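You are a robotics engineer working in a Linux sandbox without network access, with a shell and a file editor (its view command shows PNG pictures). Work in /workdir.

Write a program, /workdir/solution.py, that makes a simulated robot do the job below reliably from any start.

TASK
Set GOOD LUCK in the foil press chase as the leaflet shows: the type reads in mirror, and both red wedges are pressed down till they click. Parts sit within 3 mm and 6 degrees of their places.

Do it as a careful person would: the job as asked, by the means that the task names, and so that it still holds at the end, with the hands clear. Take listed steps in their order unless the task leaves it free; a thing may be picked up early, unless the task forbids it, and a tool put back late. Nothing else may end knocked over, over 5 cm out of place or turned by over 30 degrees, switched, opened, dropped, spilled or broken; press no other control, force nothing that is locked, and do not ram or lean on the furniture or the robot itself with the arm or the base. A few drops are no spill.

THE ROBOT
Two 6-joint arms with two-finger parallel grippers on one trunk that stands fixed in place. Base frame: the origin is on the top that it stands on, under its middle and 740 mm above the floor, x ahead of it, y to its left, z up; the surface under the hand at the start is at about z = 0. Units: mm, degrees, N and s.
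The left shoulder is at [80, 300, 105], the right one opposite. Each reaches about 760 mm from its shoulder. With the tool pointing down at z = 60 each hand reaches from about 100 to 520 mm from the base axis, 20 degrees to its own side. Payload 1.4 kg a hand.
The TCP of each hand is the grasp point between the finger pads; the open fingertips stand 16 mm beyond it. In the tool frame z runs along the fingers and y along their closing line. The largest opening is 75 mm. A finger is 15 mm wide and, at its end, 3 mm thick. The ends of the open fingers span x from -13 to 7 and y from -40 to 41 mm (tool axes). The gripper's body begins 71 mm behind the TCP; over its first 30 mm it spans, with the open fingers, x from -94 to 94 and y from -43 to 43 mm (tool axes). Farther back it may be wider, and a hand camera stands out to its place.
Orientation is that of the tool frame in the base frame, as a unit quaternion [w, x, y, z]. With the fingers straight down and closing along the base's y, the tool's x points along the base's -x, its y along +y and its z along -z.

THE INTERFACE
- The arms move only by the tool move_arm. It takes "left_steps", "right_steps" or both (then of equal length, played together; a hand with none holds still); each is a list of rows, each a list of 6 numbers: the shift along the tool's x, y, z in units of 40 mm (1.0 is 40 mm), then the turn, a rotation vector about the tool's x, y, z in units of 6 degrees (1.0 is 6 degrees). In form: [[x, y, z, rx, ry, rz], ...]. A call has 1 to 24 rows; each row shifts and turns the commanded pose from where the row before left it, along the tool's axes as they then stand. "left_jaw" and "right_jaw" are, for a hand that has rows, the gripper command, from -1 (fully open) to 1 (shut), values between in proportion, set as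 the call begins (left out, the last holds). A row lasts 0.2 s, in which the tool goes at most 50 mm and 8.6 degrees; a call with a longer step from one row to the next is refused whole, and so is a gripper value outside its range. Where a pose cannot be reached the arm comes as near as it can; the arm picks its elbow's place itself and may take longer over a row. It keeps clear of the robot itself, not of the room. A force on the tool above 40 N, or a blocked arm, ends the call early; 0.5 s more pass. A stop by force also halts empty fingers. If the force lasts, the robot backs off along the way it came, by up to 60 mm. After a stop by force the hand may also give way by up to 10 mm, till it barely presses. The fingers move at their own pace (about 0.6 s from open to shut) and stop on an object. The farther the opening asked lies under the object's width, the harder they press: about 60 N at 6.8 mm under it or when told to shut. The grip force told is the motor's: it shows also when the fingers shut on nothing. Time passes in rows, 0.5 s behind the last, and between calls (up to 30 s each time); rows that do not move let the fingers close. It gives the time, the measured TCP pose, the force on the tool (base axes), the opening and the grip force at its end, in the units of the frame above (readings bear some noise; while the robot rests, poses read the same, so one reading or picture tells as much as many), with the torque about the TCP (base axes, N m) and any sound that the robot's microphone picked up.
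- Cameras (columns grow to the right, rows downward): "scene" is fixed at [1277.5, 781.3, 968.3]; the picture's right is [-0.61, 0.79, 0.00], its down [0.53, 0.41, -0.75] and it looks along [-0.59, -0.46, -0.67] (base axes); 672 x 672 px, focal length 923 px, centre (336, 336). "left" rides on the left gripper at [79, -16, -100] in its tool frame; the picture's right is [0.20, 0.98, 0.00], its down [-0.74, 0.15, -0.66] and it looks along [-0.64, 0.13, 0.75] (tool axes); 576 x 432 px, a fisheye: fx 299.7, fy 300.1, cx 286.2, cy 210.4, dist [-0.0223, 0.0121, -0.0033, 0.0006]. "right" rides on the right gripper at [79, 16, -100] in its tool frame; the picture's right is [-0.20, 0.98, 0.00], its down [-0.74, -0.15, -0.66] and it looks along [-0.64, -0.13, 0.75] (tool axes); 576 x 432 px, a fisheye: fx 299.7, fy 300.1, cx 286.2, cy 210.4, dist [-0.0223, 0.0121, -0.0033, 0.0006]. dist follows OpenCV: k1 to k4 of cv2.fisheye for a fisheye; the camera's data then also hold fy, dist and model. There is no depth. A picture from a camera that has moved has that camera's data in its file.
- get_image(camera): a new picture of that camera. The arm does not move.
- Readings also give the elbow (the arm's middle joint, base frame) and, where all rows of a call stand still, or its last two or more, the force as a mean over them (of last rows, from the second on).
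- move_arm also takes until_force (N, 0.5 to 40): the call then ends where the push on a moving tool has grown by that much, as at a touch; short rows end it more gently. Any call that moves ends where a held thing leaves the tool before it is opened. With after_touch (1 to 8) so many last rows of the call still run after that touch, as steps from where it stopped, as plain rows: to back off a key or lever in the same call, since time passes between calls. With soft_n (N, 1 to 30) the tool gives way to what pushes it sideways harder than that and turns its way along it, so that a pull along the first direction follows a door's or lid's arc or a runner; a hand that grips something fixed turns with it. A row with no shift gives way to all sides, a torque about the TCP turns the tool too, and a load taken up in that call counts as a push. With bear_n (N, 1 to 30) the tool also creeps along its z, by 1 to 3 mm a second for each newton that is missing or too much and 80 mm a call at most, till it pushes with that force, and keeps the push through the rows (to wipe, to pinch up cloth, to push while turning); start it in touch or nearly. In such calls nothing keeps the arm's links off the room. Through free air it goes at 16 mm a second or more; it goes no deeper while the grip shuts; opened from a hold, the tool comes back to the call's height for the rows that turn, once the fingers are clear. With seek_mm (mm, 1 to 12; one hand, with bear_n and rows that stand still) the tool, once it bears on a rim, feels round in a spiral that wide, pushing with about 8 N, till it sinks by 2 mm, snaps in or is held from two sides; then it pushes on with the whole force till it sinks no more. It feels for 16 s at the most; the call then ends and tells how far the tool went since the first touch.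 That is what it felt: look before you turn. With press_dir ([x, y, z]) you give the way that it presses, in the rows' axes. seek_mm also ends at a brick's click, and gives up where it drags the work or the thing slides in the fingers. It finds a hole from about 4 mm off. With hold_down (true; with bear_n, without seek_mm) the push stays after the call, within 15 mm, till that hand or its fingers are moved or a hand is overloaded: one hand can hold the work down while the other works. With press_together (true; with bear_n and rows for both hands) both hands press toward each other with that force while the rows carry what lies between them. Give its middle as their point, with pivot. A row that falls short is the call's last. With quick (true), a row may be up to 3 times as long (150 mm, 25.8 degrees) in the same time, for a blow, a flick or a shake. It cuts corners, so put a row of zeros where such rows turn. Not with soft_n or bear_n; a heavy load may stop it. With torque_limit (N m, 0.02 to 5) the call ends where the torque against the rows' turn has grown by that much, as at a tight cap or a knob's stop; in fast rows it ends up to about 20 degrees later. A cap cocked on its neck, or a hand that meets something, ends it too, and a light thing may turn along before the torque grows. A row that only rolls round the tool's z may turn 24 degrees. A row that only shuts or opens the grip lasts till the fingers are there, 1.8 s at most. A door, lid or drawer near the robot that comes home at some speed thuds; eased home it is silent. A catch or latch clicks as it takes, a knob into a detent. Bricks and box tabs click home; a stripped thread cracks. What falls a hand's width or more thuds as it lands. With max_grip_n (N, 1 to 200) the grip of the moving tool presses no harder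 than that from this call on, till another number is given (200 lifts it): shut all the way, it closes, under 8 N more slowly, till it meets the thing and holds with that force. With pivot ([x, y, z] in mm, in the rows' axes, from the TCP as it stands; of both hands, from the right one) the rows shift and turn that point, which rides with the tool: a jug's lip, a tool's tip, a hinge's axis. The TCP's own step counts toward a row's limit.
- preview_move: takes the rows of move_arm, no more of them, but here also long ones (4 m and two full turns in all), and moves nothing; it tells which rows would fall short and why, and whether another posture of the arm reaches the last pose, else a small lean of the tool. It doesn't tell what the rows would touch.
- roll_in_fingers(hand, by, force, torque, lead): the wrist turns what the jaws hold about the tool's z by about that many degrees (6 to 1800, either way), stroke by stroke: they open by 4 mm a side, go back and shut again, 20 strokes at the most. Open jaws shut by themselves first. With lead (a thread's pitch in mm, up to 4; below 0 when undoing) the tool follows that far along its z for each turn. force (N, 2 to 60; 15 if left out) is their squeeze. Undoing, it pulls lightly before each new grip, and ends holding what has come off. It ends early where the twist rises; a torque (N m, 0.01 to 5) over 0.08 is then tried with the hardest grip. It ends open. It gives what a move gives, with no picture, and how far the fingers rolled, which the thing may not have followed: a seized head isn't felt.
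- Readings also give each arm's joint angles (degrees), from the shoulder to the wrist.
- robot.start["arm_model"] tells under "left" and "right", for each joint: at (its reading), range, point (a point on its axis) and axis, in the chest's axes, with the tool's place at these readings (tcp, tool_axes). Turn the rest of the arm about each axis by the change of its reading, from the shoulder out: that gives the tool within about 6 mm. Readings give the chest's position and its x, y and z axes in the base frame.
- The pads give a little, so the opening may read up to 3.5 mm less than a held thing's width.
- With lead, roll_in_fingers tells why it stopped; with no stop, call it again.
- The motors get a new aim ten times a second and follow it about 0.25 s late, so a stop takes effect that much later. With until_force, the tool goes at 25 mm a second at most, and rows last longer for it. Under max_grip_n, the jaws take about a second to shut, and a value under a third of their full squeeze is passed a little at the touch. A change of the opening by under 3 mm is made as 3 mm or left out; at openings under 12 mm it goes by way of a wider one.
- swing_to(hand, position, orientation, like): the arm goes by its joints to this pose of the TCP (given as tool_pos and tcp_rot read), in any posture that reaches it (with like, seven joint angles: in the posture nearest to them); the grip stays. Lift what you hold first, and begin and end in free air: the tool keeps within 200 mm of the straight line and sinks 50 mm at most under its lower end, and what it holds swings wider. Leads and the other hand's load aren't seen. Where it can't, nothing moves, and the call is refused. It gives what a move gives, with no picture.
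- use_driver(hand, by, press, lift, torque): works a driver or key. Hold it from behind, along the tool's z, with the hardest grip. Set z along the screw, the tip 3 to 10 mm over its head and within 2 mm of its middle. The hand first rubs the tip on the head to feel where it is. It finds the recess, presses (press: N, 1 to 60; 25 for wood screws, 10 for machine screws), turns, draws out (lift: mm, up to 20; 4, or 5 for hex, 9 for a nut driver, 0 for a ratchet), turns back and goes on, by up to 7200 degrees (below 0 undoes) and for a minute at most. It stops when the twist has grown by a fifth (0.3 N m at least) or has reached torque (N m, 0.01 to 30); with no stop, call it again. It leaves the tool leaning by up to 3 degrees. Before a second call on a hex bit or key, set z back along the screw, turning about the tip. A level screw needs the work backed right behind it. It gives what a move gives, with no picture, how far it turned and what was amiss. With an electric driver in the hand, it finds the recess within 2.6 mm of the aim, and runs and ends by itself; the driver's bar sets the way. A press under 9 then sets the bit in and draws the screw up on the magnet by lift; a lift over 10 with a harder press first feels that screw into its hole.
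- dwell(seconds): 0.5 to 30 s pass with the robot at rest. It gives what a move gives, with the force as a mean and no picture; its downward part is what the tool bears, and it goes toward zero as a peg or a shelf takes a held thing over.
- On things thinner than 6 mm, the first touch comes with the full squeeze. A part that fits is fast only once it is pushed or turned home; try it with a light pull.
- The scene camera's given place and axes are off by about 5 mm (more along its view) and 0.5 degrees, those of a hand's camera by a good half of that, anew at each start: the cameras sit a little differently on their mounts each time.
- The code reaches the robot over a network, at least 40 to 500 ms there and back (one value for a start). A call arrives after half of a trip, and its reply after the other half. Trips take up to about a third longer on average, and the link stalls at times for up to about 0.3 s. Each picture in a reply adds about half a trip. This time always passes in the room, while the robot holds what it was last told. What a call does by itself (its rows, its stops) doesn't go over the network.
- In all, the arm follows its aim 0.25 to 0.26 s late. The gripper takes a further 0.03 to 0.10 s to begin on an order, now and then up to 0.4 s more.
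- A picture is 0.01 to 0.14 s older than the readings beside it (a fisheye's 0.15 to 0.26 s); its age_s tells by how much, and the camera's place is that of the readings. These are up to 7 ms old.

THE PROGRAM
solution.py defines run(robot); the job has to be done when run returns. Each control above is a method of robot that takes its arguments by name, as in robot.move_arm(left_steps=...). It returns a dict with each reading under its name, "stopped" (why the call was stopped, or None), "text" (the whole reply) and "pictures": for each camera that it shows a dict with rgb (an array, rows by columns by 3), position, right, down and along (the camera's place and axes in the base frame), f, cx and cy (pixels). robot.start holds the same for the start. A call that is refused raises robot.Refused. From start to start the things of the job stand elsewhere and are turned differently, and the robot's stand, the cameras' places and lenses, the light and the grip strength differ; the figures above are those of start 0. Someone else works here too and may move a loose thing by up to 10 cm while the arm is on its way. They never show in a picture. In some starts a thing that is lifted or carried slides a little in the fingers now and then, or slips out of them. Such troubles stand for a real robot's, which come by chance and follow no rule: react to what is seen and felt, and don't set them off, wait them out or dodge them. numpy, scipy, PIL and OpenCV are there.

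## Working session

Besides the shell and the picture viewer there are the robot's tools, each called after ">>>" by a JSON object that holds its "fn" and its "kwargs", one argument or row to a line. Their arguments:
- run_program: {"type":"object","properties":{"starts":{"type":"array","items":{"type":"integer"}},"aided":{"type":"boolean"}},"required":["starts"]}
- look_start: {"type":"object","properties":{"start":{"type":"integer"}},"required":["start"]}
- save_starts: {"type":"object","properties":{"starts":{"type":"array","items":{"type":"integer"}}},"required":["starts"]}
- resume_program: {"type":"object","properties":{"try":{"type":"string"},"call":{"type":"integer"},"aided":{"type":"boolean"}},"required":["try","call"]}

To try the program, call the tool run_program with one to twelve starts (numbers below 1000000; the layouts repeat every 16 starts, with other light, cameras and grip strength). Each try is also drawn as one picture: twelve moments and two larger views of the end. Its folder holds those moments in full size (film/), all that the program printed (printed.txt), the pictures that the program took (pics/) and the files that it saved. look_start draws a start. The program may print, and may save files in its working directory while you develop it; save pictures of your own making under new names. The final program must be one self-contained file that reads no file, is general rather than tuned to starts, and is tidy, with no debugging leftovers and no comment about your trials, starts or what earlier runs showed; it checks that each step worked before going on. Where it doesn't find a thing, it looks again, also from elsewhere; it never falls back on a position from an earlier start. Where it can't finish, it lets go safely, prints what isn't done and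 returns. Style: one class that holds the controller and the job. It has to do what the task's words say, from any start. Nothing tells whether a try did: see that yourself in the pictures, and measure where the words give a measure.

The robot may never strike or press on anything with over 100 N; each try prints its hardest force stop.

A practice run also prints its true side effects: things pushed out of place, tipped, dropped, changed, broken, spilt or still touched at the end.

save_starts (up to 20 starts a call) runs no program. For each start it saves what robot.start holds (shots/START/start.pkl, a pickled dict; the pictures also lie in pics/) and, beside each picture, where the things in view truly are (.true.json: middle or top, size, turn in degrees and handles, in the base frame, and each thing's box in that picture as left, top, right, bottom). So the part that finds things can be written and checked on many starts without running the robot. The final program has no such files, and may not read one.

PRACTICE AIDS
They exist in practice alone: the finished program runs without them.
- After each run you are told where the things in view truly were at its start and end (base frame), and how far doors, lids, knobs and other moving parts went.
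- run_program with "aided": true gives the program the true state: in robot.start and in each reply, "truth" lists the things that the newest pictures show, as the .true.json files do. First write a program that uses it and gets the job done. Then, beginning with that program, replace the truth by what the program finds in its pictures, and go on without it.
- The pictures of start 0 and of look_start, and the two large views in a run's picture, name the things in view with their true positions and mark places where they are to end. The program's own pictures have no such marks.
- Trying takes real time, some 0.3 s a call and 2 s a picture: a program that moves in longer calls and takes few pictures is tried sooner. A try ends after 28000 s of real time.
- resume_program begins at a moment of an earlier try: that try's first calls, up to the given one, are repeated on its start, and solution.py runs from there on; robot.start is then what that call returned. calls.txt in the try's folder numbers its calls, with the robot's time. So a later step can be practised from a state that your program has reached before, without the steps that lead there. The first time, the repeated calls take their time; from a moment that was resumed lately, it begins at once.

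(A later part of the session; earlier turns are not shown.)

```bash
cd /workdir && cat src/a_geom.py src/b_arm.py
```

```text
"""Sets GOOD LUCK in the foil press chase.

Lengths are in mm and angles in degrees; a pose is a 4 x 4 matrix. The chase's frame lies on the
table under its middle, x towards the spacers' end and y away from the label. A part's frame lies
in the middle of its foot, with the axes that it has when it sits in the chase.
"""
from functools import cache
from itertools import product
from types import SimpleNamespace as Record

import cv2
import numpy as np
from scipy.sparse import csr_matrix
from scipy.sparse.csgraph import dijkstra
from scipy.spatial import ConvexHull
from scipy.spatial.transform import Rotation

# ---------------------------------------------------------------- poses

X, Y, Z = np.eye(3)


def shift(x=0.0, y=0.0, z=0.0):
    pose = np.eye(4)
    pose[:3, 3] = x, y, z
    return pose


def twist(vector):
    """The pose of a shift (first three numbers) and a rotation vector (last three)."""
    pose = shift(*vector[:3])
    pose[:3, :3] = cv2.Rodrigues(np.radians(np.asarray(vector[3:], float)))[0]
    return pose


def untwist(pose):
    return np.r_[pose[:3, 3], Rotation.from_matrix(pose[:3, :3]).as_rotvec(degrees=True)]


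def turn(axis, angle):
    return twist(np.r_[0, 0, 0, axis * angle])


def invert(pose):
    back = np.eye(4)
    back[:3, :3] = pose[:3, :3].T
    back[:3, 3] = -pose[:3, :3].T @ pose[:3, 3]
    return back


def carry(pose, points):
    return np.asarray(points, float) @ pose[:3, :3].T + pose[:3, 3]


def about(point, pose):
    """The motion `pose`, made about `point` instead of the origin."""
    return shift(*point) @ pose @ shift(*-np.asarray(point, float))


def unit(vectors):
    return vectors / (np.linalg.norm(vectors, axis=-1, keepdims=True) + 1e-12)


def heading(vector):
    return np.degrees(np.arctan2(vector[1], vector[0]))


def gap(first, second):
    """Distance and angle between two poses."""
    step = untwist(invert(first) @ second)
    return np.linalg.norm(step[:3]), np.linalg.norm(step[3:])


def slopes(function, at, step=1e-3):
    """Value and Jacobian of a function."""
    value = function(at)
    return value, np.stack([(function(at + step * way) - value) / step for way in np.eye(len(at))], -1)

# ---------------------------------------------------------------- arms

SIDE = {"left": 1, "right": -1}
ROOT = {hand: np.array([60.0, 300 * side, 0]) for hand, side in SIDE.items()}
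LOWEST = np.array([-148, -88, 2, -88, 2, -118])
HIGHEST = np.array([173, 118, 175, 88, 178, 118])
UPPER_ARM, FOREARM, WRIST, HAND = 264.0, (245.0, 0, 60.0), 74.0, (44.0, 0, 166.25)
DOWN = np.diag([-1.0, 1, -1, 1])
TIP = 15.3                               # the fingertips' distance beyond the TCP
WIDEST = 75.0
MOUNT = {"left": twist([78.8, -16.45, -99.95, -34.3, -27.97, 74.73]),
         "right": twist([78.8, 16.45, -99.95, -29.5, -36.3, 96.82])}


def arm_frames(hand, joints):
    """The frames of the upper arm, the forearm, the wrist and the tool."""
    side = SIDE[hand]
    upper = shift(*ROOT[hand]) @ turn(Z, -side * joints[0]) @ shift(20, 0, 105) @ turn(Y, joints[1])
    fore = upper @ shift(z=UPPER_ARM) @ turn(Y, joints[2] - 90)
    wrist = fore @ shift(*FOREARM) @ turn(Y, joints[3] - 90)
    tool = wrist @ shift(z=-WRIST) @ turn(X, side * (joints[4] - 90)) @ turn(Z, side * joints[5]) @ DOWN
    return upper, fore, wrist, tool @ shift(*HAND)


def solve(hand, poses):
    """The joint angles for one pose or many, whatever their limits; NaN where the arm is too short."""
    side, axes = SIDE[hand], poses[..., :3, :3] * [-1, 1, -1]
    x, y, z = np.moveaxis(poses[..., :3, 3] - poses[..., :3, :3] @ HAND - ROOT[hand] - 105 * Z, -1, 0)
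    swing = np.arctan2(y, x)
    cos, sin = np.cos(swing)[..., None], np.sin(swing)[..., None]
    outward, sideways = cos * axes[..., 0, :] + sin * axes[..., 1, :], cos * axes[..., 1, :] - sin * axes[..., 0, :]
    pitch = np.arctan2(outward[..., 2], axes[..., 2, 2])
    out, up = np.hypot(x, y) - 20 + WRIST * np.sin(pitch), z + WRIST * np.cos(pitch)
    fore = np.linalg.norm(FOREARM)
    with np.errstate(invalid="ignore"):
        bend = np.arccos((out ** 2 + up ** 2 - UPPER_ARM ** 2 - fore ** 2) / (2 * UPPER_ARM * fore))
    shoulder = np.arctan2(out, up) - np.arctan2(fore * np.sin(bend), UPPER_ARM + fore * np.cos(bend))
    elbow = bend + np.arctan2(FOREARM[2], FOREARM[0])
    return np.degrees(np.stack([-side * swing, shoulder, elbow, pitch - shoulder - elbow + np.pi,
                                np.pi / 2 - side * np.arcsin(sideways[..., 2].clip(-1, 1)),
                                side * np.arctan2(sideways[..., 0], sideways[..., 1])], -1))


def leeway(joints):
    """How far the joints are from their limits, the stretched elbow among them."""
    room = np.minimum(joints - LOWEST, HIGHEST - joints).min(-1)
    return np.nan_to_num(np.minimum(room, (joints[..., 2] - 14) / 2), nan=-99)


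# What the readings leave out, and its likely size: the joints' offsets, their play, the base's
# shift and tilt, and the give of four joints under the arm's weight.
ERROR_MEANS = np.r_[[0] * 18, 0.2, 0.1, 1.6, -0.7]
ERROR_SIZES = np.r_[1, 1, 1, 2.5, 2.5, 3, [0.12] * 6, 20, 20, 20, 0.8, 0.8, 0.3, 0.4, 0.4, 0.7, 0.5]
PLAY, BASE, GIVE = slice(6, 12), slice(12, 18), slice(18, 22)


def joint_errors(joints, errors):
    slants = np.stack([joints[..., 1], joints[..., 1:3].sum(-1), joints[..., 1:4].sum(-1), joints[..., 4] - 90], -1)
    give = np.zeros(joints.shape)
    give[..., 1:5] = errors[GIVE] * np.sin(np.radians(slants))
    return errors[:6] + errors[PLAY] + give


def base_error(hand, errors):
    return about(ROOT[hand], twist(errors[BASE]))


def true_frames(hand, joints, errors):
    return base_error(hand, errors) @ np.array(arm_frames(hand, joints + joint_errors(joints, errors)))


def joints_to_read(hand, poses, errors):
    """What the joints have to read for the tool to be truly at the poses."""
    joints = solve(hand, invert(base_error(hand, errors)) @ poses)
    return joints - joint_errors(joints - errors[:6], errors)


# Balls (x, y, z, radius) that cover the upper arm, the forearm, the wrist and the gripper's body.
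LINK_BALLS = ([(0, 0, z, 44) for z in (125, 170, 220)],
              [(0, 0, 0, 50), (20, 0, 45, 50)] + [(x, 0, 60, 42) for x in (75, 120, 165, 205)],
              [(0, 0, 0, 48), (40, 0, -35, 42), (0, 0, -74, 46), (55, 0, -74, 45)],
              [(x, y, -71, 16) for x in (-93, -70, -47, -24, -3) for y in (-32, 0, 32)]
              + [(-44, 0, -100, 38), (-44, 0, -130, 38)])
# A finger's rim: tool x and z, and how far its inner and outer faces lie behind the pad.
FINGER_RIM = np.array([(6, -45, 2, 22), (6, -26, 1.5, 14), (6, -11.6, 1.1, 7.6), (6, -3, 0.7, 6.2), (6, 6, 0.4, 4.6),
                       (6, TIP, 0, 2.9), (-0.8, TIP, 0, 2.9), (-7.5, TIP, 0, 2.9), (-12, 9.5, 0.2, 3.9),
                       (-16.5, 3.5, 0.5, 5), (-22, -3, 0.7, 6.2), (-31, -11.6, 1.1, 7.6), (-41, -21, 1.5, 12),
                       (-51, -28, 1.7, 15), (-62, -35, 2, 18), (-81, -44, 2, 22), (-103, -49, 2, 22)])


def hand_balls(hand, opening):
    """Balls that cover the gripper with its fingers and its camera, in the tool's frame."""
    side = SIDE[hand]
    camera = [(30, -6 * side, -88, 14), (58, -11 * side, -98, 14), (90, -24 * side, -107, 20), (90, -8 * side, -107, 20)]
    fingers = [(x, way * (opening / 2 + y), z, 0) for x, z, *faces in FINGER_RIM for y in faces for way in (1, -1)]
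    return np.array(LINK_BALLS[3] + camera + fingers, float)


def carry_balls(pose, balls):
    balls = np.asarray(balls, float)
    return np.c_[carry(pose, balls[:, :3]), balls[:, 3]]


def arm_balls(frames, tool_balls):
    return np.concatenate([carry_balls(*link) for link in zip(frames, LINK_BALLS[:3] + (tool_balls,))])


def aimed(hand, swing, reach, height, roll=0, lean=0):
    """A tool pose by its bearing and distance from the arm's foot; the bearing counts towards the middle."""
    return (shift(*ROOT[hand]) @ turn(Z, -SIDE[hand] * swing) @ shift(reach, 0, height) @ turn(Z, roll)
            @ turn(Y, lean) @ DOWN)


def above(poses, height):
    """The poses lifted; a tool that leans far also draws back a little."""
    lifted, back = poses.copy(), -poses[..., :3, 2] * [1, 1, 0]
    lifted[..., :3, 3] += height * (Z + back * (np.linalg.norm(back, axis=-1, keepdims=True) - 0.5).clip(0) * 2)
    return lifted


def clearance(balls, room):
    """How far balls stay outside the margins of the solids and the other arm in a room."""
    depths = (room.planes[..., :3] @ balls[:, :3].T + room.planes[..., 3:]).max(1) - balls[:, 3]
    apart = np.linalg.norm(balls[:, None, :3] - room.balls[:, :3], axis=-1) - balls[:, 3:] - room.balls[:, 3]
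    return min(depths.min(), apart.min())
```

```bash
cd /workdir && cat src/c_shapes.py
```

```text
# ---------------------------------------------------------------- shapes

# Colour channels; an edge is brighter in its channel on its left.
LIGHT = np.array([1, 1, 1]) / 3
WARM = np.array([0.7, 0, -0.7])
RED = np.array([0.7, -0.7, 0])
NONE = np.zeros(3)

RIM, FLOOR = 16.0, 6.0                   # heights of the chase's top and of its pocket's floor
OUTER, POCKET, NOTCH = (82.5, 54.0), (58.3, 35.0), (64.7, 9.2)       # half sizes
ROW = 22.0                               # a row's distance from the chase's middle
DEPTH = 25.0                             # of every part, across its row
BODY, FACE = 21.8, 23.0                  # heights of a type block's shoulder and of its letter
STROKE = 3.6


def arc(x, y, half_width, half_height, start, end):
    angles = np.radians(np.linspace(start, end, int(abs(end - start) / 15) + 1))
    return list(np.c_[x + half_width * np.cos(angles), y + half_height * np.sin(angles)])


# Each type block's width, and the middle lines of its mirrored letter.
TYPE = {
    "G": (21.7, [arc(0, 0, 7.35, 6.95, 132, -180), [(-9, -0.6), (-0.7, -0.6)]]),
    "O": (22.6, [arc(0, 0, 7.55, 7, 0, 360)]),
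    "D": (20.6, [[(8.8, 7)] + arc(0.4, 0, 7, 7, 90, 270) + [(8.8, -7)], [(7, 8.8), (7, -8.8)]]),
    "L": (19.5, [[(6.1, 8.8), (6.1, -8.8)], [(7.9, -7), (-7.7, -7)]]),
    "U": (22.6, [[(-7.8, 8.8)] + arc(0, -0.85, 7.8, 6.15, 180, 360) + [(7.8, 8.8)]]),
    "C": (21.4, [arc(-0.9, 0, 7.25, 6.95, 136, -136)]),
    "K": (23.8, [[(8.5, 8.8), (8.5, -8.8)], [(8.5, -3), (-7.3, 8.7)], [(2.1, 0.9), (-7.3, -8.7)]]),
    "E": (19.7, [[(6.5, 8.8), (6.5, -8.8)], [(8.3, 7), (-8.1, 7)], [(8.3, 0), (-6.5, 0)], [(8.3, -7), (-8.1, -7)]]),
    "T": (21.7, [[(-8.75, 7), (8.75, 7)], [(0, 8.8), (0, -8.8)]]),
}


def edge(start, end, left, right, outline=NONE, crease=NONE, spacing=2.5, margin=1.2):
    """Samples of an edge. Each row: point, direction, the normals of the faces to its left and
    right, and the channel in which it shows with one of them in sight and with both."""
    start, end = np.array(start, float), np.array(end, float)
    length = np.linalg.norm(end - start)
    count = max(1, round((length - 2 * margin) / spacing))
    way = (end - start) / length
    spots = margin + (np.arange(count) + 0.5) / count * (length - 2 * margin)
    return [(start + spot * way, way, left, right, outline, crease) for spot in spots]


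def ring(corners):
    return zip(corners, list(corners[1:]) + [corners[0]])


def rectangle(left, right, near, far, z):
    return [(left, near, z), (right, near, z), (right, far, z), (left, far, z)]


def decal(corners, channel):
    return [row for start, end in ring(corners) for row in edge(start, end, Z, Z, crease=channel)]


def solid(corners):
    """A convex body: its corners, and the planes that bound it."""
    corners = np.array(corners, float)
    return Record(corners=corners, planes=np.unique(ConvexHull(corners).equations.round(6), axis=0))


def box(left, right, near, far, bottom, top):
    return solid(rectangle(left, right, near, far, bottom) + rectangle(left, right, near, far, top))


def part_shape(profile, depth, outline, crease=NONE, extra=(), **traits):
    """A prism along y, from its anticlockwise profile in x and z."""
    near = np.array([(x, -depth / 2, z) for x, z in profile], float)
    far = near + depth * Y
    sides = [np.cross(Y, unit(end - start)) for start, end in ring(near)]
    rows = list(extra)
    for i, side in enumerate(sides):
        j = (i + 1) % len(sides)
        rows += edge(near[i], near[j], -Y, side, outline, crease)
        rows += edge(far[j], far[i], Y, side, outline, crease)
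        rows += edge(near[i], far[i], side, sides[i - 1], outline, crease)
    size = np.ptp(np.r_[near, far], axis=0)
    return Record(edges=np.array(rows, float), solids=[solid(np.r_[near, far])], size=size,
                  middle=size[2] / 2 * Z, **traits)


def upright(width, height):
    return [(-width / 2, 0), (width / 2, 0), (width / 2, height), (-width / 2, height)]


def stroke_distance(points, strokes):
    """How far points lie from the middle lines of a letter; the lines end square."""
    nearest = np.full(len(points), np.inf)
    for stroke in strokes:
        for start, end in zip(np.array(stroke[:-1]), np.array(stroke[1:])):
            way, length = unit(end - start), np.linalg.norm(end - start)
            along = (points - start) @ way
            across = np.abs((points - start) @ [-way[1], way[0]])
            nearest = np.minimum(nearest, np.where(np.abs(along - length / 2) < length / 2 + 0.3, across, np.inf))
    return nearest


def letter_edges(strokes):
    rows = []
    for stroke in strokes:
        line = [np.r_[point, FACE] for point in stroke]
        for run in (line, line[::-1]):
            for start, end in zip(run, run[1:]):
                out = np.cross(unit(end - start), Z) * STROKE / 2
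                rows += edge(start + out, end + out, Z, Z, crease=LIGHT, spacing=2, margin=0)
            rows += edge(end + out, end - out, Z, Z, crease=LIGHT)
    rows = np.array(rows, float)
    beside = rows[:, 0] + 0.8 * np.cross(rows[:, 1], Z)
    return rows[stroke_distance(beside[:, :2], strokes) > STROKE / 2 + 0.4]


def chase_shape():
    (ox, oy), (px, py), (nx, ny) = OUTER, POCKET, NOTCH
    half = [(px, -py), (px, -ny), (nx, -ny), (nx, ny), (px, ny), (px, py)]
    pocket = [(x, y, RIM) for x, y in half + [(-x, -y) for x, y in half]][::-1]
    rows = decal(rectangle(-35, 35, -50, -38.8, RIM + 0.2), LIGHT)
    for y in (ROW, -ROW):
        rows += decal([(-73.9, y - 6.1, RIM + 0.2), (-62.8, y, RIM + 0.2), (-73.9, y + 6.1, RIM + 0.2)], RED)
    for corners, outline in ((rectangle(-ox, ox, -oy, oy, RIM), RED), (pocket, LIGHT)):
        for start, end in ring(np.array(corners)):
            rows += edge(start, end, Z, np.cross(unit(end - start), Z), outline, LIGHT, spacing=3)
    solids = [box(-ox, ox, -oy, oy, 0, FLOOR)]
    for side in (1, -1):
        solids += [box(-ox, ox, side * py, side * oy, 0, RIM), box(side * nx, side * ox, -oy, oy, 0, RIM),
                   box(side * px, side * ox, ny, oy, 0, RIM), box(side * px, side * ox, -ny, -oy, 0, RIM),
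                   box(side * ox, side * 106, -12, 12, 0, 7)]
    pairs = [((x, y * (oy - 9), RIM), (x, y * (oy + 16), 8), 8 * RED) for x in range(-72, 73, 24) for y in (1, -1)]
    pairs += [((x * (ox - 10), y, RIM), (x * (ox + 16), y, 8), 8 * RED) for y in (-44, -26, 26, 44) for x in (1, -1)]
    pairs += [((x, -44.5, RIM), (x, 44.5, RIM), 2.5 * LIGHT) for x in range(-27, 28, 9)]
    return Record(edges=np.array(rows, float), solids=solids, middle=RIM * Z, kind="chase", pairs=np.array(pairs),
                  grain=(9, 10))


def leaflet_shape():
    """The stand with the leaflet; its frame lies in the middle of the front edge, y to the back."""
    face = turn(X, 60)
    sheet = carry(face, rectangle(-210, 210, 0, 301.5, 0))
    panels = [carry(face, np.c_[corners, np.zeros(4)]) for corners in (
        [(72, 29), (180, 29), (180, 100), (72, 100)], [(-85.5, 48), (20.5, 28.5), (35, 93.5), (-71, 112)],
        [(-191, 187), (-121, 175), (-111.5, 218), (-181, 230)])]
    rows = [row for corners, channel in [(sheet, LIGHT)] + [(panel, -LIGHT) for panel in panels]
            for start, end in ring(corners)
            for row in edge(start, end, face[:3, 2], face[:3, 2], crease=channel, spacing=12, margin=6)]
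    pairs = [(carry(face, (x, 18, 0)), (x, -22, 0), 8 * RED) for x in range(-190, 191, 38)]
    for panel in panels:
        middle = panel.mean(0)
        for out in [(start + end) / 2 - middle for start, end in ring(panel)]:
            pairs += [(middle + out + 14 * unit(out), middle + out - 12 * unit(out), 2.5 * LIGHT)]
    return Record(edges=np.array(rows, float), solids=[solid(np.r_[sheet, rectangle(-210, 210, 0, 195, 0)[2:]])],
                  middle=sheet.mean(0) / 2, kind="leaflet", pairs=np.array(pairs), grain=(12, 5))


# A finger's outline in its own camera: tool x, distance from the pad, tool z.
FINGER = np.array([(6.1, 21.46, -45), (6.07, 7.54, -11.62), (6.02, 2.81, 15.26), (6.02, -0.1, 15.26),
                   (-7.55, -0.1, 15.26), (-49.9, 2.02, -35)])


def fingers_shape(opening):
    rows, solids = [], []
    for side in (1, -1):
        place = lambda points: (np.array(points, float) + [0, opening / 2, 0]) * [1, side, 1]
        line = place(FINGER)[::side]
        for start, end in zip(line, line[1:]):
            rows += edge(start, end, X, X, crease=-LIGHT, margin=min(3, np.linalg.norm(end - start) / 8))
        solids.append(solid(place(list(FINGER[1:5]) + [(6, 1.2, -11.6), (-31, 1.2, -11.6), (-31, 7.5, -11.6),
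                                                       (-7.5, 2.8, TIP)])))
        solids.append(solid(place([FINGER[1], (6, 1.2, -11.6), (-31, 1.2, -11.6), (-31, 7.5, -11.6)]
                                  + [(x, y, z) for x, z in ((7, -46), (7, -60), (-70, -46), (-70, -60))
                                     for y in (2, 23)])))
    solids.append(box(-105, 9, -48, 48, -110, -54))
    return Record(edges=np.array(rows, float), solids=solids, middle=TIP * Z, kind="fingers")


CHASE, LEAFLET = chase_shape(), leaflet_shape()
POLE = [box(-46, 46, -46, 46, 0, 95), box(-160, 28, -28, 28, 0, 600)]
PLATES = [box(24, 96, 199 * side, 401 * side, 0, 4) for side in SIDE.values()]
TURRETS = [box(18, 110, 256 * side, 344 * side, 0, 140) for side in SIDE.values()]
SHAPES = {name: part_shape(upright(width, BODY), DEPTH + 0.3, WARM, extra=letter_edges(strokes), kind="type")
          for name, (width, strokes) in TYPE.items()}
SHAPES["block"] = part_shape(upright(22, BODY), DEPTH, WARM, kind="type")
SHAPES["spacer"] = part_shape(upright(12, 19), DEPTH, LIGHT, kind="spacer")
SHAPES["bar"] = part_shape(upright(129, 10), 18, RED - LIGHT, kind="bar")
SHAPES["wedge"] = part_shape([(-4.4, 0), (4.4, 0), (7, 7), (7, 21), (-7, 21), (-7, 7)], DEPTH, RED, X, kind="wedge")


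def letter_pattern(strokes):
    across, down = np.meshgrid(np.arange(-13, 14) * GRAIN, np.arange(-14, 15) * GRAIN)
    ink = (STROKE / 2 - stroke_distance(np.c_[across.ravel(), down.ravel()], strokes)) / GRAIN + 0.5
    return cv2.GaussianBlur(np.float32(ink.clip(0, 1).reshape(across.shape)), (0, 0), 0.7)


GRAIN = 0.8                              # mm to a pixel of the letters' patterns
PATTERNS = {name: letter_pattern(strokes) for name, (_, strokes) in TYPE.items()}
# The ways in which a part can lie; the first is upright.
FACES = [np.eye(4), turn(Y, 90), turn(Y, -90), turn(X, 90), turn(X, -90), turn(X, 180)]


def lying(shape, face, place):
    """The pose of a thing that lies on the bench on this face, at this x, y and heading."""
    if shape.kind in ("chase", "leaflet"):
        return shift(*place[:2]) @ turn(Z, place[2])
    height = np.abs(FACES[face][2, :3]) @ shape.size / 2
    return shift(*place[:2], height) @ turn(Z, place[2]) @ FACES[face] @ shift(*-shape.middle)


def place_of(shape, pose):
    """The face, and the x, y and heading, that come nearest to a pose."""
    face = int(np.argmax([pose[2, :3] @ turned[2, :3] for turned in FACES]))
    spot = pose[:3, 3] if shape.kind in ("chase", "leaflet") else carry(pose, shape.middle)
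    return face, np.r_[spot[:2], heading((pose @ FACES[face].T)[:, 0])]


PAD = TIP - 4                            # where the pads bear, along the tool's z


LIFT = 38.0                              # the height from which the hand comes down on a part
GAPE, RELEASE = 14.0, 7.0                # how much wider than a part the fingers open, on the bench and in the chase
TWO_WAY = ("O", "bar", "spacer", "wedge")        # parts that may sit either way round


@cache
def list_grasps(name):
    """The ways to hold a part, the best first: the tool's poses in its frame, its width between the
    pads, a cost, and whether the hold serves on each of its faces and for seating it."""
    shape = SHAPES[name]
    pad = np.array([(x, 0, z) for x in np.linspace(-7, 5.5, 6) for z in TIP - np.linspace(0.5, 9.5, 6)])
    height, holds = shape.size[2], []
    for across in (0,) if name == "bar" else (0, 1):
        length, width = shape.size[across], shape.size[1 - across]
        alongs = (0, 20, 40, 58) if name == "bar" else (0, 2.5, 5, 7.5)
        ups = (6.3, 8) if name == "bar" else (height / 2, height - 6, height - 3.5)
        for along, up, flip, lean in product({way * a for a in alongs for way in (1, -1)}, ups, (0, 180),
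                                             range(-180, 180, 5)):
            pose = shift(along, 0, up) @ turn(Z, flip) @ turn(Y, lean) @ DOWN @ shift(z=-PAD)
            x, _, z = carry(pose, pad).T
            bite = np.mean((np.abs(x) < length / 2) & (z > 0) & (z < height))
            if bite > 0.45:
                holds.append((3 * (1 - bite) + 5 * abs(along) / length + across, turn(Z, 90 * across) @ pose, width,
                              not across and abs(lean) <= 25 and abs(along) < 30))
    costs, poses, widths, seating = map(np.array, zip(*sorted(holds, key=lambda hold: hold[0])))
    balls, on_face = hand_balls("left", 40), []
    for face in range(len(FACES)):
        tools = lying(shape, face, (0, 0, 0)) @ poses
        lowest = (tools[:, 2, :3] @ balls[:, :3].T + tools[:, 2, 3:] - balls[:, 3]).min(1)
        on_face.append((lowest > 1.5) & (np.abs(tools[:, 2, 1]) < 0.1))
    return Record(poses=poses, widths=widths, costs=costs, on_face=np.array(on_face), seating=seating)


def skewed(tools, angle):
    """Tool poses turned about the upright through their pads."""
    turned = turn(Z, angle) @ tools
    turned[..., :3, 3] = (tools @ [0, 0, PAD, 1])[..., :3] - PAD * turned[..., :3, 2]
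    return turned


def cheapest_chain(costs, goals):
    """The cheapest way from row 0 to a goal row, by turns along a row and a column: (row, column) pairs."""
    rows, columns = np.nonzero(np.isfinite(costs))
    graph = csr_matrix((costs[rows, columns], (rows, len(costs) + columns)), (sum(costs.shape),) * 2)
    before = dijkstra(graph, False, list(goals), True, min_only=True)[1]
    chain = [0]
    while before[chain[-1]] >= 0:
        chain.append(before[chain[-1]])
    return [(min(pair), max(pair) - len(costs)) for pair in zip(chain, chain[1:])]


PARKED = (-12, 225, 150)
BENCH = np.array([(x, y, 12) for x in range(30, 860, 25) for y in range(-575, 576, 25)
                  if np.hypot(x - 60, abs(y) - 300) < 780], float)
VIEWPOINTS = {hand: [tool for tool in (aimed(hand, *stand) for stand in product(
    range(-30, 91, 15), (220, 300, 380, 460), (90, 130), (-90, -45, 0, 45, 90), (-20, 0, 25)))
    if leeway(solve(hand, tool)) > 9] for hand in SIDE}


def seats():
    """The parts in the leaflet's order, each with its place in the chase."""
    places = [("bar", shift(z=FLOOR))] + [("spacer", shift(POCKET[0] - 6, y, FLOOR)) for y in (ROW, -ROW)]
    for word, y in (("GOOD", ROW), ("LUCK", -ROW)):
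        end = POCKET[0] - 12
        for name in word:
            places.append((name, shift(end - TYPE[name][0] / 2, y, FLOOR)))
            end -= TYPE[name][0]
    return places + [("wedge", shift(7.3 - POCKET[0], y, FLOOR)) for y in (ROW, -ROW)]
```

```bash
cd /workdir && cat src/d_vision.py src/d_vision2.py
```

```text
# ---------------------------------------------------------------- pictures


def make_view(picture):
    """A picture with its lens, and the camera's pose as it was read."""
    pose = shift(*picture["position"])
    pose[:3, :3] = Rotation.from_matrix(np.c_[picture["right"], picture["down"], picture["along"]]).as_matrix()
    view = Record(image=picture["rgb"].astype(np.float32), pose=pose, bend=picture.get("dist"), blockers=[],
                  focal=np.array([picture["f"], picture.get("fy", picture["f"])]),
                  centre=np.array([picture["cx"], picture["cy"]]) - 0.5)
    view.clear = np.zeros(view.image.shape[:2], np.uint8)
    view.clear[2:-2, 2:-2] = 1
    if view.bend is not None:
        rows, columns = np.indices(view.clear.shape)
        view.clear[np.hypot(columns - view.centre[0], rows - view.centre[1]) > 1.02 * view.focal[0]] = 0
    return view


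def project(view, points):
    """The pixels of points that are given in the camera's frame."""
    if view.bend is None:
        return points[..., :2] / np.maximum(points[..., 2:], 1) * view.focal + view.centre
    radius = np.hypot(points[..., 0], points[..., 1]) + 1e-9
    angle = np.arctan2(radius, points[..., 2])
    bent = angle * np.polyval(np.r_[view.bend[::-1], 1], np.minimum(angle, 1.5) ** 2)
    return points[..., :2] * (bent / radius)[..., None] * view.focal + view.centre


def sight_lines(view, pixels):
    """The directions, in the camera's frame, in which pixels look."""
    flat = (np.asarray(pixels, float) - view.centre) / view.focal
    if view.bend is None:
        return unit(np.concatenate([flat, np.ones_like(flat[..., :1])], -1))
    bent = angle = np.linalg.norm(flat, axis=-1, keepdims=True)
    for _ in range(4):
        angle = bent / np.polyval(np.r_[view.bend[::-1], 1], angle ** 2)
    return np.concatenate([unit(flat) * np.sin(angle), np.cos(angle)], -1)


def pixels_of(view, pose, points):
    return project(view, carry(invert(view.pose) @ pose, points))


def ground_point(view, pixel, height):
    way = view.pose[:3, :3] @ sight_lines(view, pixel)
    return view.pose[:3, 3] + way * (height - view.pose[2, 3]) / min(way[2], -1e-3)


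def sample(image, pixels, mode=cv2.INTER_CUBIC):
    grid = pixels.reshape(len(pixels), -1, 2).astype(np.float32)
    return cv2.remap(image, grid, None, mode).reshape(pixels.shape[:-1] + image.shape[2:])


def silhouette(view, pose, solids, grow=0):
    """The mask of the pixels that solids cover."""
    mask = np.zeros(view.clear.shape, np.uint8)
    shares = np.linspace(0, 1, 7)[:, None, None, None]
    for body in solids:
        points = (shares * body.corners[:, None] + (1 - shares) * body.corners).reshape(-1, 3)
        points = carry(invert(view.pose) @ pose, points)
        pixels = project(view, points[points[:, 2] > 1]).clip(-3000, 3000)
        if len(pixels) > 2:
            cv2.fillConvexPoly(mask, cv2.convexHull(pixels.round().astype(np.int32)), 1)
    return cv2.dilate(mask, np.ones((2 * grow + 1,) * 2, np.uint8))


def is_hidden(eye, points, solids, margin):
    """Whether the lines from the eye to the points pass through solids grown by the margin."""
    hidden = np.zeros(len(points), bool)
    for body in solids:
        room = margin - body.planes[:, 3] - body.planes[:, :3] @ eye
        rate = (points - eye) @ body.planes[:, :3].T + 1e-9
        enter = np.where(rate < 0, room / rate, 0).max(1)
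        hidden |= np.maximum(enter, 0) < np.minimum(np.where(rate > 0, room / rate, 1).min(1), 1)
    return hidden


def visible_edges(view, shape, pose, others=()):
    """The edge samples that the view shows: points, pixels, normals in the picture, channels."""
    points, ways, left, right, outline, crease = shape.edges.transpose(1, 0, 2)
    eye = carry(invert(pose), view.pose[:3, 3])
    sight = unit(eye - points)
    on_left, on_right = (left * sight).sum(1), (right * sight).sum(1)
    both = np.minimum(on_left, on_right) > 0.1
    single = on_left * on_right < 0
    channels = crease * both[:, None] + outline * (single * np.sign(on_left))[:, None]
    if shape.kind == "spacer":           # its sides mirror the table: only the upper face stands out
        channels = outline * (1.0 * (left @ pose[2, :3] > 0.7) - (right @ pose[2, :3] > 0.7))[:, None]
    shown = channels.any(1)
    if shape.kind == "chase":
        shown &= ~is_hidden(eye, points, shape.solids, -0.05)
    for other_pose, solids in list(others) + ([] if shape.kind == "fingers" else view.blockers):
        back = invert(other_pose)
        shown &= ~is_hidden(carry(back, view.pose[:3, 3]), carry(back @ pose, points), solids, 0.7)
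    pixels = pixels_of(view, pose, points)
    shown &= sample(view.clear, pixels[None], cv2.INTER_NEAREST)[0] > 0
    along = unit(pixels_of(view, pose, points + 0.3 * ways) - pixels)[shown]
    return Record(points=points[shown], pixels=pixels[shown], normals=along[:, ::-1] * [1, -1],
                  channels=channels[shown], either=(both & (shape.kind == "wedge"))[shown],
                  share=shown.sum() / max(1, channels.any(1).sum()))


def contrast(edges, across):
    """How well colour steps (edge, ..., colour) across the edges agree with their channels."""
    step = np.einsum("e...c,ec->e...", across, edges.channels.astype(np.float32))
    step[edges.either] = np.abs(step[edges.either])
    return step


def search(view, shape, poses, radius, others=(), stride=1):
    """Slides each pose's edges over the picture. Returns (score, pose) pairs, the best first."""
    if not hasattr(view, "slope"):
        smooth = cv2.GaussianBlur(view.image, (0, 0), 1.0)
        view.slope = [cv2.Sobel(smooth, -1, *order) / 4 * view.clear[..., None] for order in ((1, 0), (0, 1))]
    steps = np.arange(-(radius // stride), radius // stride + 1) * stride
    offsets = np.stack(np.meshgrid(steps, steps), -1).reshape(-1, 2)
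    found = []
    for pose in poses:
        edges = visible_edges(view, shape, pose, others)
        if len(edges.points) < 8:
            continue
        spots = edges.pixels[:, None] + offsets
        by_x, by_y = (contrast(edges, sample(slope, spots, cv2.INTER_LINEAR)) for slope in view.slope)
        step = by_x * edges.normals[:, :1] + by_y * edges.normals[:, 1:]
        step[edges.either] = np.abs(step[edges.either])
        scores = (step * np.abs(step) / (by_x ** 2 + by_y ** 2 + 25)).sum(0) / (len(step) + 10)
        middle = carry(pose, shape.middle)
        pixel = pixels_of(view, pose, shape.middle) + offsets[scores.argmax()]
        if shape.kind == "fingers" or middle[2] > 14 and shape.kind != "chase" or view.pose[2, 3] < 80:
            eye = view.pose[:3, 3]
            moved = eye + view.pose[:3, :3] @ sight_lines(view, pixel) * np.linalg.norm(middle - eye)
        else:
            moved = ground_point(view, pixel, middle[2])
        found.append((scores.max(), shift(*moved - middle) @ pose))
    return sorted(found, key=lambda hit: -hit[0])


def find_edges(view, edges, reach):
    """Looks across each edge sample for its step. Returns the offsets and whether there is one."""
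    steps = np.arange(-reach - 1, reach + 1.01, 0.5)
    along = edges.normals[:, ::-1] * [-1, 1]
    spots = (edges.pixels[:, None, None] + edges.normals[:, None, None] * steps[:, None, None]
             + along[:, None, None] * np.array([-1.5, -0.5, 0.5, 1.5])[:, None])
    profile = sample(view.image, spots).mean(2)
    rise = contrast(edges, profile[:, 2:] - profile[:, :-2])
    before, here, after = rise[:, :-2], rise[:, 1:-1], rise[:, 2:]
    worth = here * np.exp(-(steps[2:-2] / reach) ** 2) * (here >= np.maximum(before, after))
    best = np.arange(len(rise)), worth.argmax(1)
    fine = (before - after)[best] / (2 * (before - 2 * here + after)[best] - 1e-9)
    offsets = steps[2:-2][best[1]] + 0.5 * fine.clip(-1, 1)
    inside = sample(view.clear, (edges.pixels + edges.normals * offsets[:, None])[None], cv2.INTER_NEAREST)[0] > 0
    return offsets, (worth.max(1) > 3) & inside


def refine(view, shape, pose, spread, prior=None, axes=np.eye(4), others=(), reaches=(4, 3, 2, 2)):
    """Fits a pose to the picture's edges. It may leave the prior by about `spread`: three shifts
    along the given axes and three turns round them, through the shape's middle."""
    prior = pose if prior is None else prior
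    pivot = shift(*carry(prior, shape.middle) - axes[:3, 3]) @ axes
    back = invert(pivot) @ prior
    state = untwist(invert(pivot) @ pose @ invert(back))
    firmness = np.diag(1 / np.square(spread))
    for reach in reaches:
        edges = visible_edges(view, shape, pose, others)
        if len(edges.points) < 8:
            return None
        offsets, seen = find_edges(view, edges, reach)

        def misses(at):
            return ((pixels_of(view, pivot @ twist(at) @ back, edges.points) - edges.pixels)
                    * edges.normals).sum(1) - offsets

        for _ in range(3):
            miss, jacobian = slopes(misses, state)
            weights = seen / (1 + (miss / (reach / 5)) ** 2) / 0.7 ** 2
            normal = jacobian.T @ (jacobian * weights[:, None]) + firmness
            state = state - np.linalg.solve(normal, jacobian.T @ (weights * miss) + firmness @ state)
        pose = pivot @ twist(state) @ back
    agree = seen & (np.abs(misses(state)) < 0.7)
    return Record(pose=pose, change=state, covariance=np.linalg.inv(normal), quality=agree.mean(),
                  count=agree.sum(), share=edges.share)

def cover_balls(view, balls):
    """Takes what the balls hide out of the view."""
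    points = carry(invert(view.pose), balls[:, :3])
    for point, radius in zip(points, balls[:, 3]):
        if point[2] > 0 and np.linalg.norm(point) > radius:
            size = np.linalg.norm(project(view, point + radius * unit(np.cross(point, X))) - project(view, point))
            cv2.circle(view.clear, project(view, point).clip(-3000, 3000).astype(int), int(1.1 * size) + 2, 0, -1)


def tints(view):
    return np.log(cv2.GaussianBlur(view.image, (0, 0), 0.8) + 12)


def find_fixture(view, shape):
    """Looks all over the bench for the chase or the leaflet. Returns the best fit, if it is good."""
    step, yaw_step = shape.grain
    places = np.stack(np.meshgrid(np.arange(120, 760, step), np.arange(-480, 480, step), 0), -1).reshape(-1, 3)
    image, guesses = np.dstack([tints(view), view.clear]).astype(np.float32), []
    for yaw in range(0, 360, yaw_step):
        points = places[:, None] + carry(turn(Z, yaw), shape.pairs[:, :2].reshape(-1, 3))
        colours = sample(image, pixels_of(view, np.eye(4), points), cv2.INTER_NEAREST)
        first, second = colours[:, ::2], colours[:, 1::2]
        agree = ((first - second)[..., :3] * shape.pairs[:, 2]).sum(-1).clip(-1, 1)
        scores = (agree * first[..., 3] * second[..., 3]).mean(1)
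        guesses.append((scores.max(), shift(*places[scores.argmax()]) @ turn(Z, yaw)))
    poses = [pose @ turn(Z, share * yaw_step) for _, pose in sorted(guesses, key=lambda guess: -guess[0])[:6]
             for share in (-0.6, -0.4, -0.2, 0, 0.2, 0.4, 0.6)]
    fits = [refine(view, shape, pose, (20, 20, 12, 1, 1, 5), reaches=(6, 4, 3, 2))
            for _, pose in search(view, shape, poses, 20, stride=2)[:4]]
    best = max(filter(None, fits), key=lambda fit: fit.count, default=None)
    return best if best and best.quality > 0.35 and best.count > 35 else None


def in_range(view, points):
    """Whether parts at these points would be near enough, and seen steeply enough, to be told."""
    return np.linalg.norm(points - view.pose[:3, 3], axis=-1) < min(380, 2.3 * (view.pose[2, 3] - 12))


def find_spots(view, covers):
    """Patches on the bench with the colour of a part, as (kind, point) pairs."""
    step = 2.5
    ground = np.stack(np.meshgrid(*(view.pose[:2, 3:] + np.arange(-380, 380, step)), 12), -1)[:, :, 0]
    pixels = pixels_of(view, np.eye(4), ground)
    clear = view.clear.copy()
    for pose, solids in view.blockers + covers:
        clear &= 1 - silhouette(view, pose, solids, 3)
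    shown = (sample(clear, pixels, cv2.INTER_NEAREST) > 0) & (np.linalg.norm(ground - view.pose[:3, 3], axis=-1) < 460)
    if shown.sum() < 500:
        return []
    tint = sample(tints(view), pixels, cv2.INTER_LINEAR) @ np.c_[RED / 0.7, WARM / 0.7, LIGHT]
    bench = np.median(tint[shown & (tint[..., 0] <= np.percentile(tint[shown, 0], 60))], axis=0)
    tint = np.where(shown[..., None], tint - bench, 0)
    around = (cv2.medianBlur((128 + 100 * tint).clip(0, 255).astype(np.uint8), 35) - 128.0) / 100
    red, warm, light = np.moveaxis(tint - around, -1, 0)
    wedge = red > 0.65
    brass = (warm > 0.5) & (cv2.dilate(wedge.astype(np.uint8), np.ones((5, 5))) == 0)
    grey = (red > 0.06) & (cv2.dilate((wedge | brass).astype(np.uint8), np.ones((7, 7))) == 0)
    spots = []
    for kind, mask, size, fill in (("wedge", wedge, 9, 0.3), ("type", brass, 11, 0.4),
                                   ("spacer", grey & (light > 0.2), 9, 0.2), ("bar", grey & (light < -0.3), 41, 0.09)):
        share = cv2.GaussianBlur(cv2.blur(np.float32(mask & shown), (size, size)), (0, 0), size / 6)
        peaks = (share == cv2.dilate(share, np.ones((size + 2, size + 2)))) & (share > fill)
        for point in ground[peaks & (around[..., 0] < 0.12) & in_range(view, ground)]:
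            if all(np.linalg.norm(point - other) > step * size for name, other in spots if name == kind):
                spots.append((kind, point))
    return spots


def match_letters(view, pose, slack):
    """Compares the face of a block at about this pose with every letter: (score, name, pose), the best first."""
    half = np.array(PATTERNS["O"].shape[::-1]) // 2 + round(slack / GRAIN)
    points = np.stack(np.meshgrid(*[np.arange(-n, n + 1) * GRAIN for n in half], FACE), -1)[:, :, 0]
    patch = sample(view.image, pixels_of(view, pose, points), cv2.INTER_LINEAR)[..., :2].mean(-1)
    found = []
    for name, pattern in PATTERNS.items():
        _, score, _, spot = cv2.minMaxLoc(cv2.matchTemplate(patch, pattern, cv2.TM_CCOEFF_NORMED))
        found.append((score, name, pose @ shift(*(np.array(spot) - round(slack / GRAIN)) * GRAIN)))
    return sorted(found, key=lambda hit: -hit[0])


def pixel_size(view, point):
    return np.linalg.norm(point - view.pose[:3, 3]) / view.focal[0]


def best_fit(view, shape, poses, slack, spread, others, prior=None, tries=3, axes=np.eye(4)):
    """Searches within `slack` mm of the poses, and fits the most promising ones. None if none fits."""
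    radius = int(np.clip(slack / pixel_size(view, carry(poses[0], shape.middle)), 2, 70))
    fits = []
    for _, pose in search(view, shape, poses, radius, others, stride=1 + (radius > 14))[:tries]:
        fit = refine(view, shape, pose, spread, prior, axes, others,
                     reaches=(7, 5, 3, 2, 2) if radius > 30 else (3, 2, 2))
        if fit:
            fit.score = max([score for score, _ in search(view, shape, [fit.pose], 0, others)], default=0)
            fits.append(fit)
    fit = max(fits, key=lambda fit: fit.score + fit.quality, default=None)
    return fit if fit and fit.quality > 0.5 and fit.score > 0.45 else None


def reads_as(view, name, pose):
    """Whether the block at this pose bears this letter, this way up."""
    turned = [match_letters(view, pose @ turn(Z, angle), 1.6) for angle in ((0,) if name == "O" else (0, 90, 180, 270))]
    score, best, _ = turned[0][0]
    return best == name and score > 0.6 and score >= max(hits[0][0] for hits in turned)


def recognise(view, kind, point, spread, others):
    """Finds out what lies at a spot. Returns its name and its fit, or None."""
    if kind != "type":
        shape = SHAPES[kind]
        ways = {"bar": [(0, 180, 3)], "spacer": [(0, 180, 12), (1, 180, 12), (3, 180, 12)],
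                "wedge": [(0, 180, 12), (1, 360, 12), (3, 360, 12), (5, 180, 12)]}[kind]
        poses = [lying(shape, face, np.r_[point[:2], yaw]) for face, span, step in ways for yaw in range(0, span, step)]
        fit = best_fit(view, shape, poses, 28 if kind == "bar" else 12, spread, others, tries=6)
        return fit and (kind, fit)
    hits = sorted((match_letters(view, shift(*point[:2]) @ turn(Z, yaw), 9)[0] for yaw in range(0, 360, 10)),
                  key=lambda hit: -hit[0])
    for name in dict.fromkeys(name for score, name, _ in hits[:6] if score > 0.5):
        pose = next(pose for _, other, pose in hits if other == name)
        poses = [pose @ turn(Z, yaw) for yaw in (range(0, 180, 6) if name == "O" else range(-12, 13, 6))]
        fit = best_fit(view, SHAPES[name], poses, 2.5, spread, others, tries=6 if name == "O" else 2)
        if fit and reads_as(view, name, fit.pose):
            return name, fit
    return None
```

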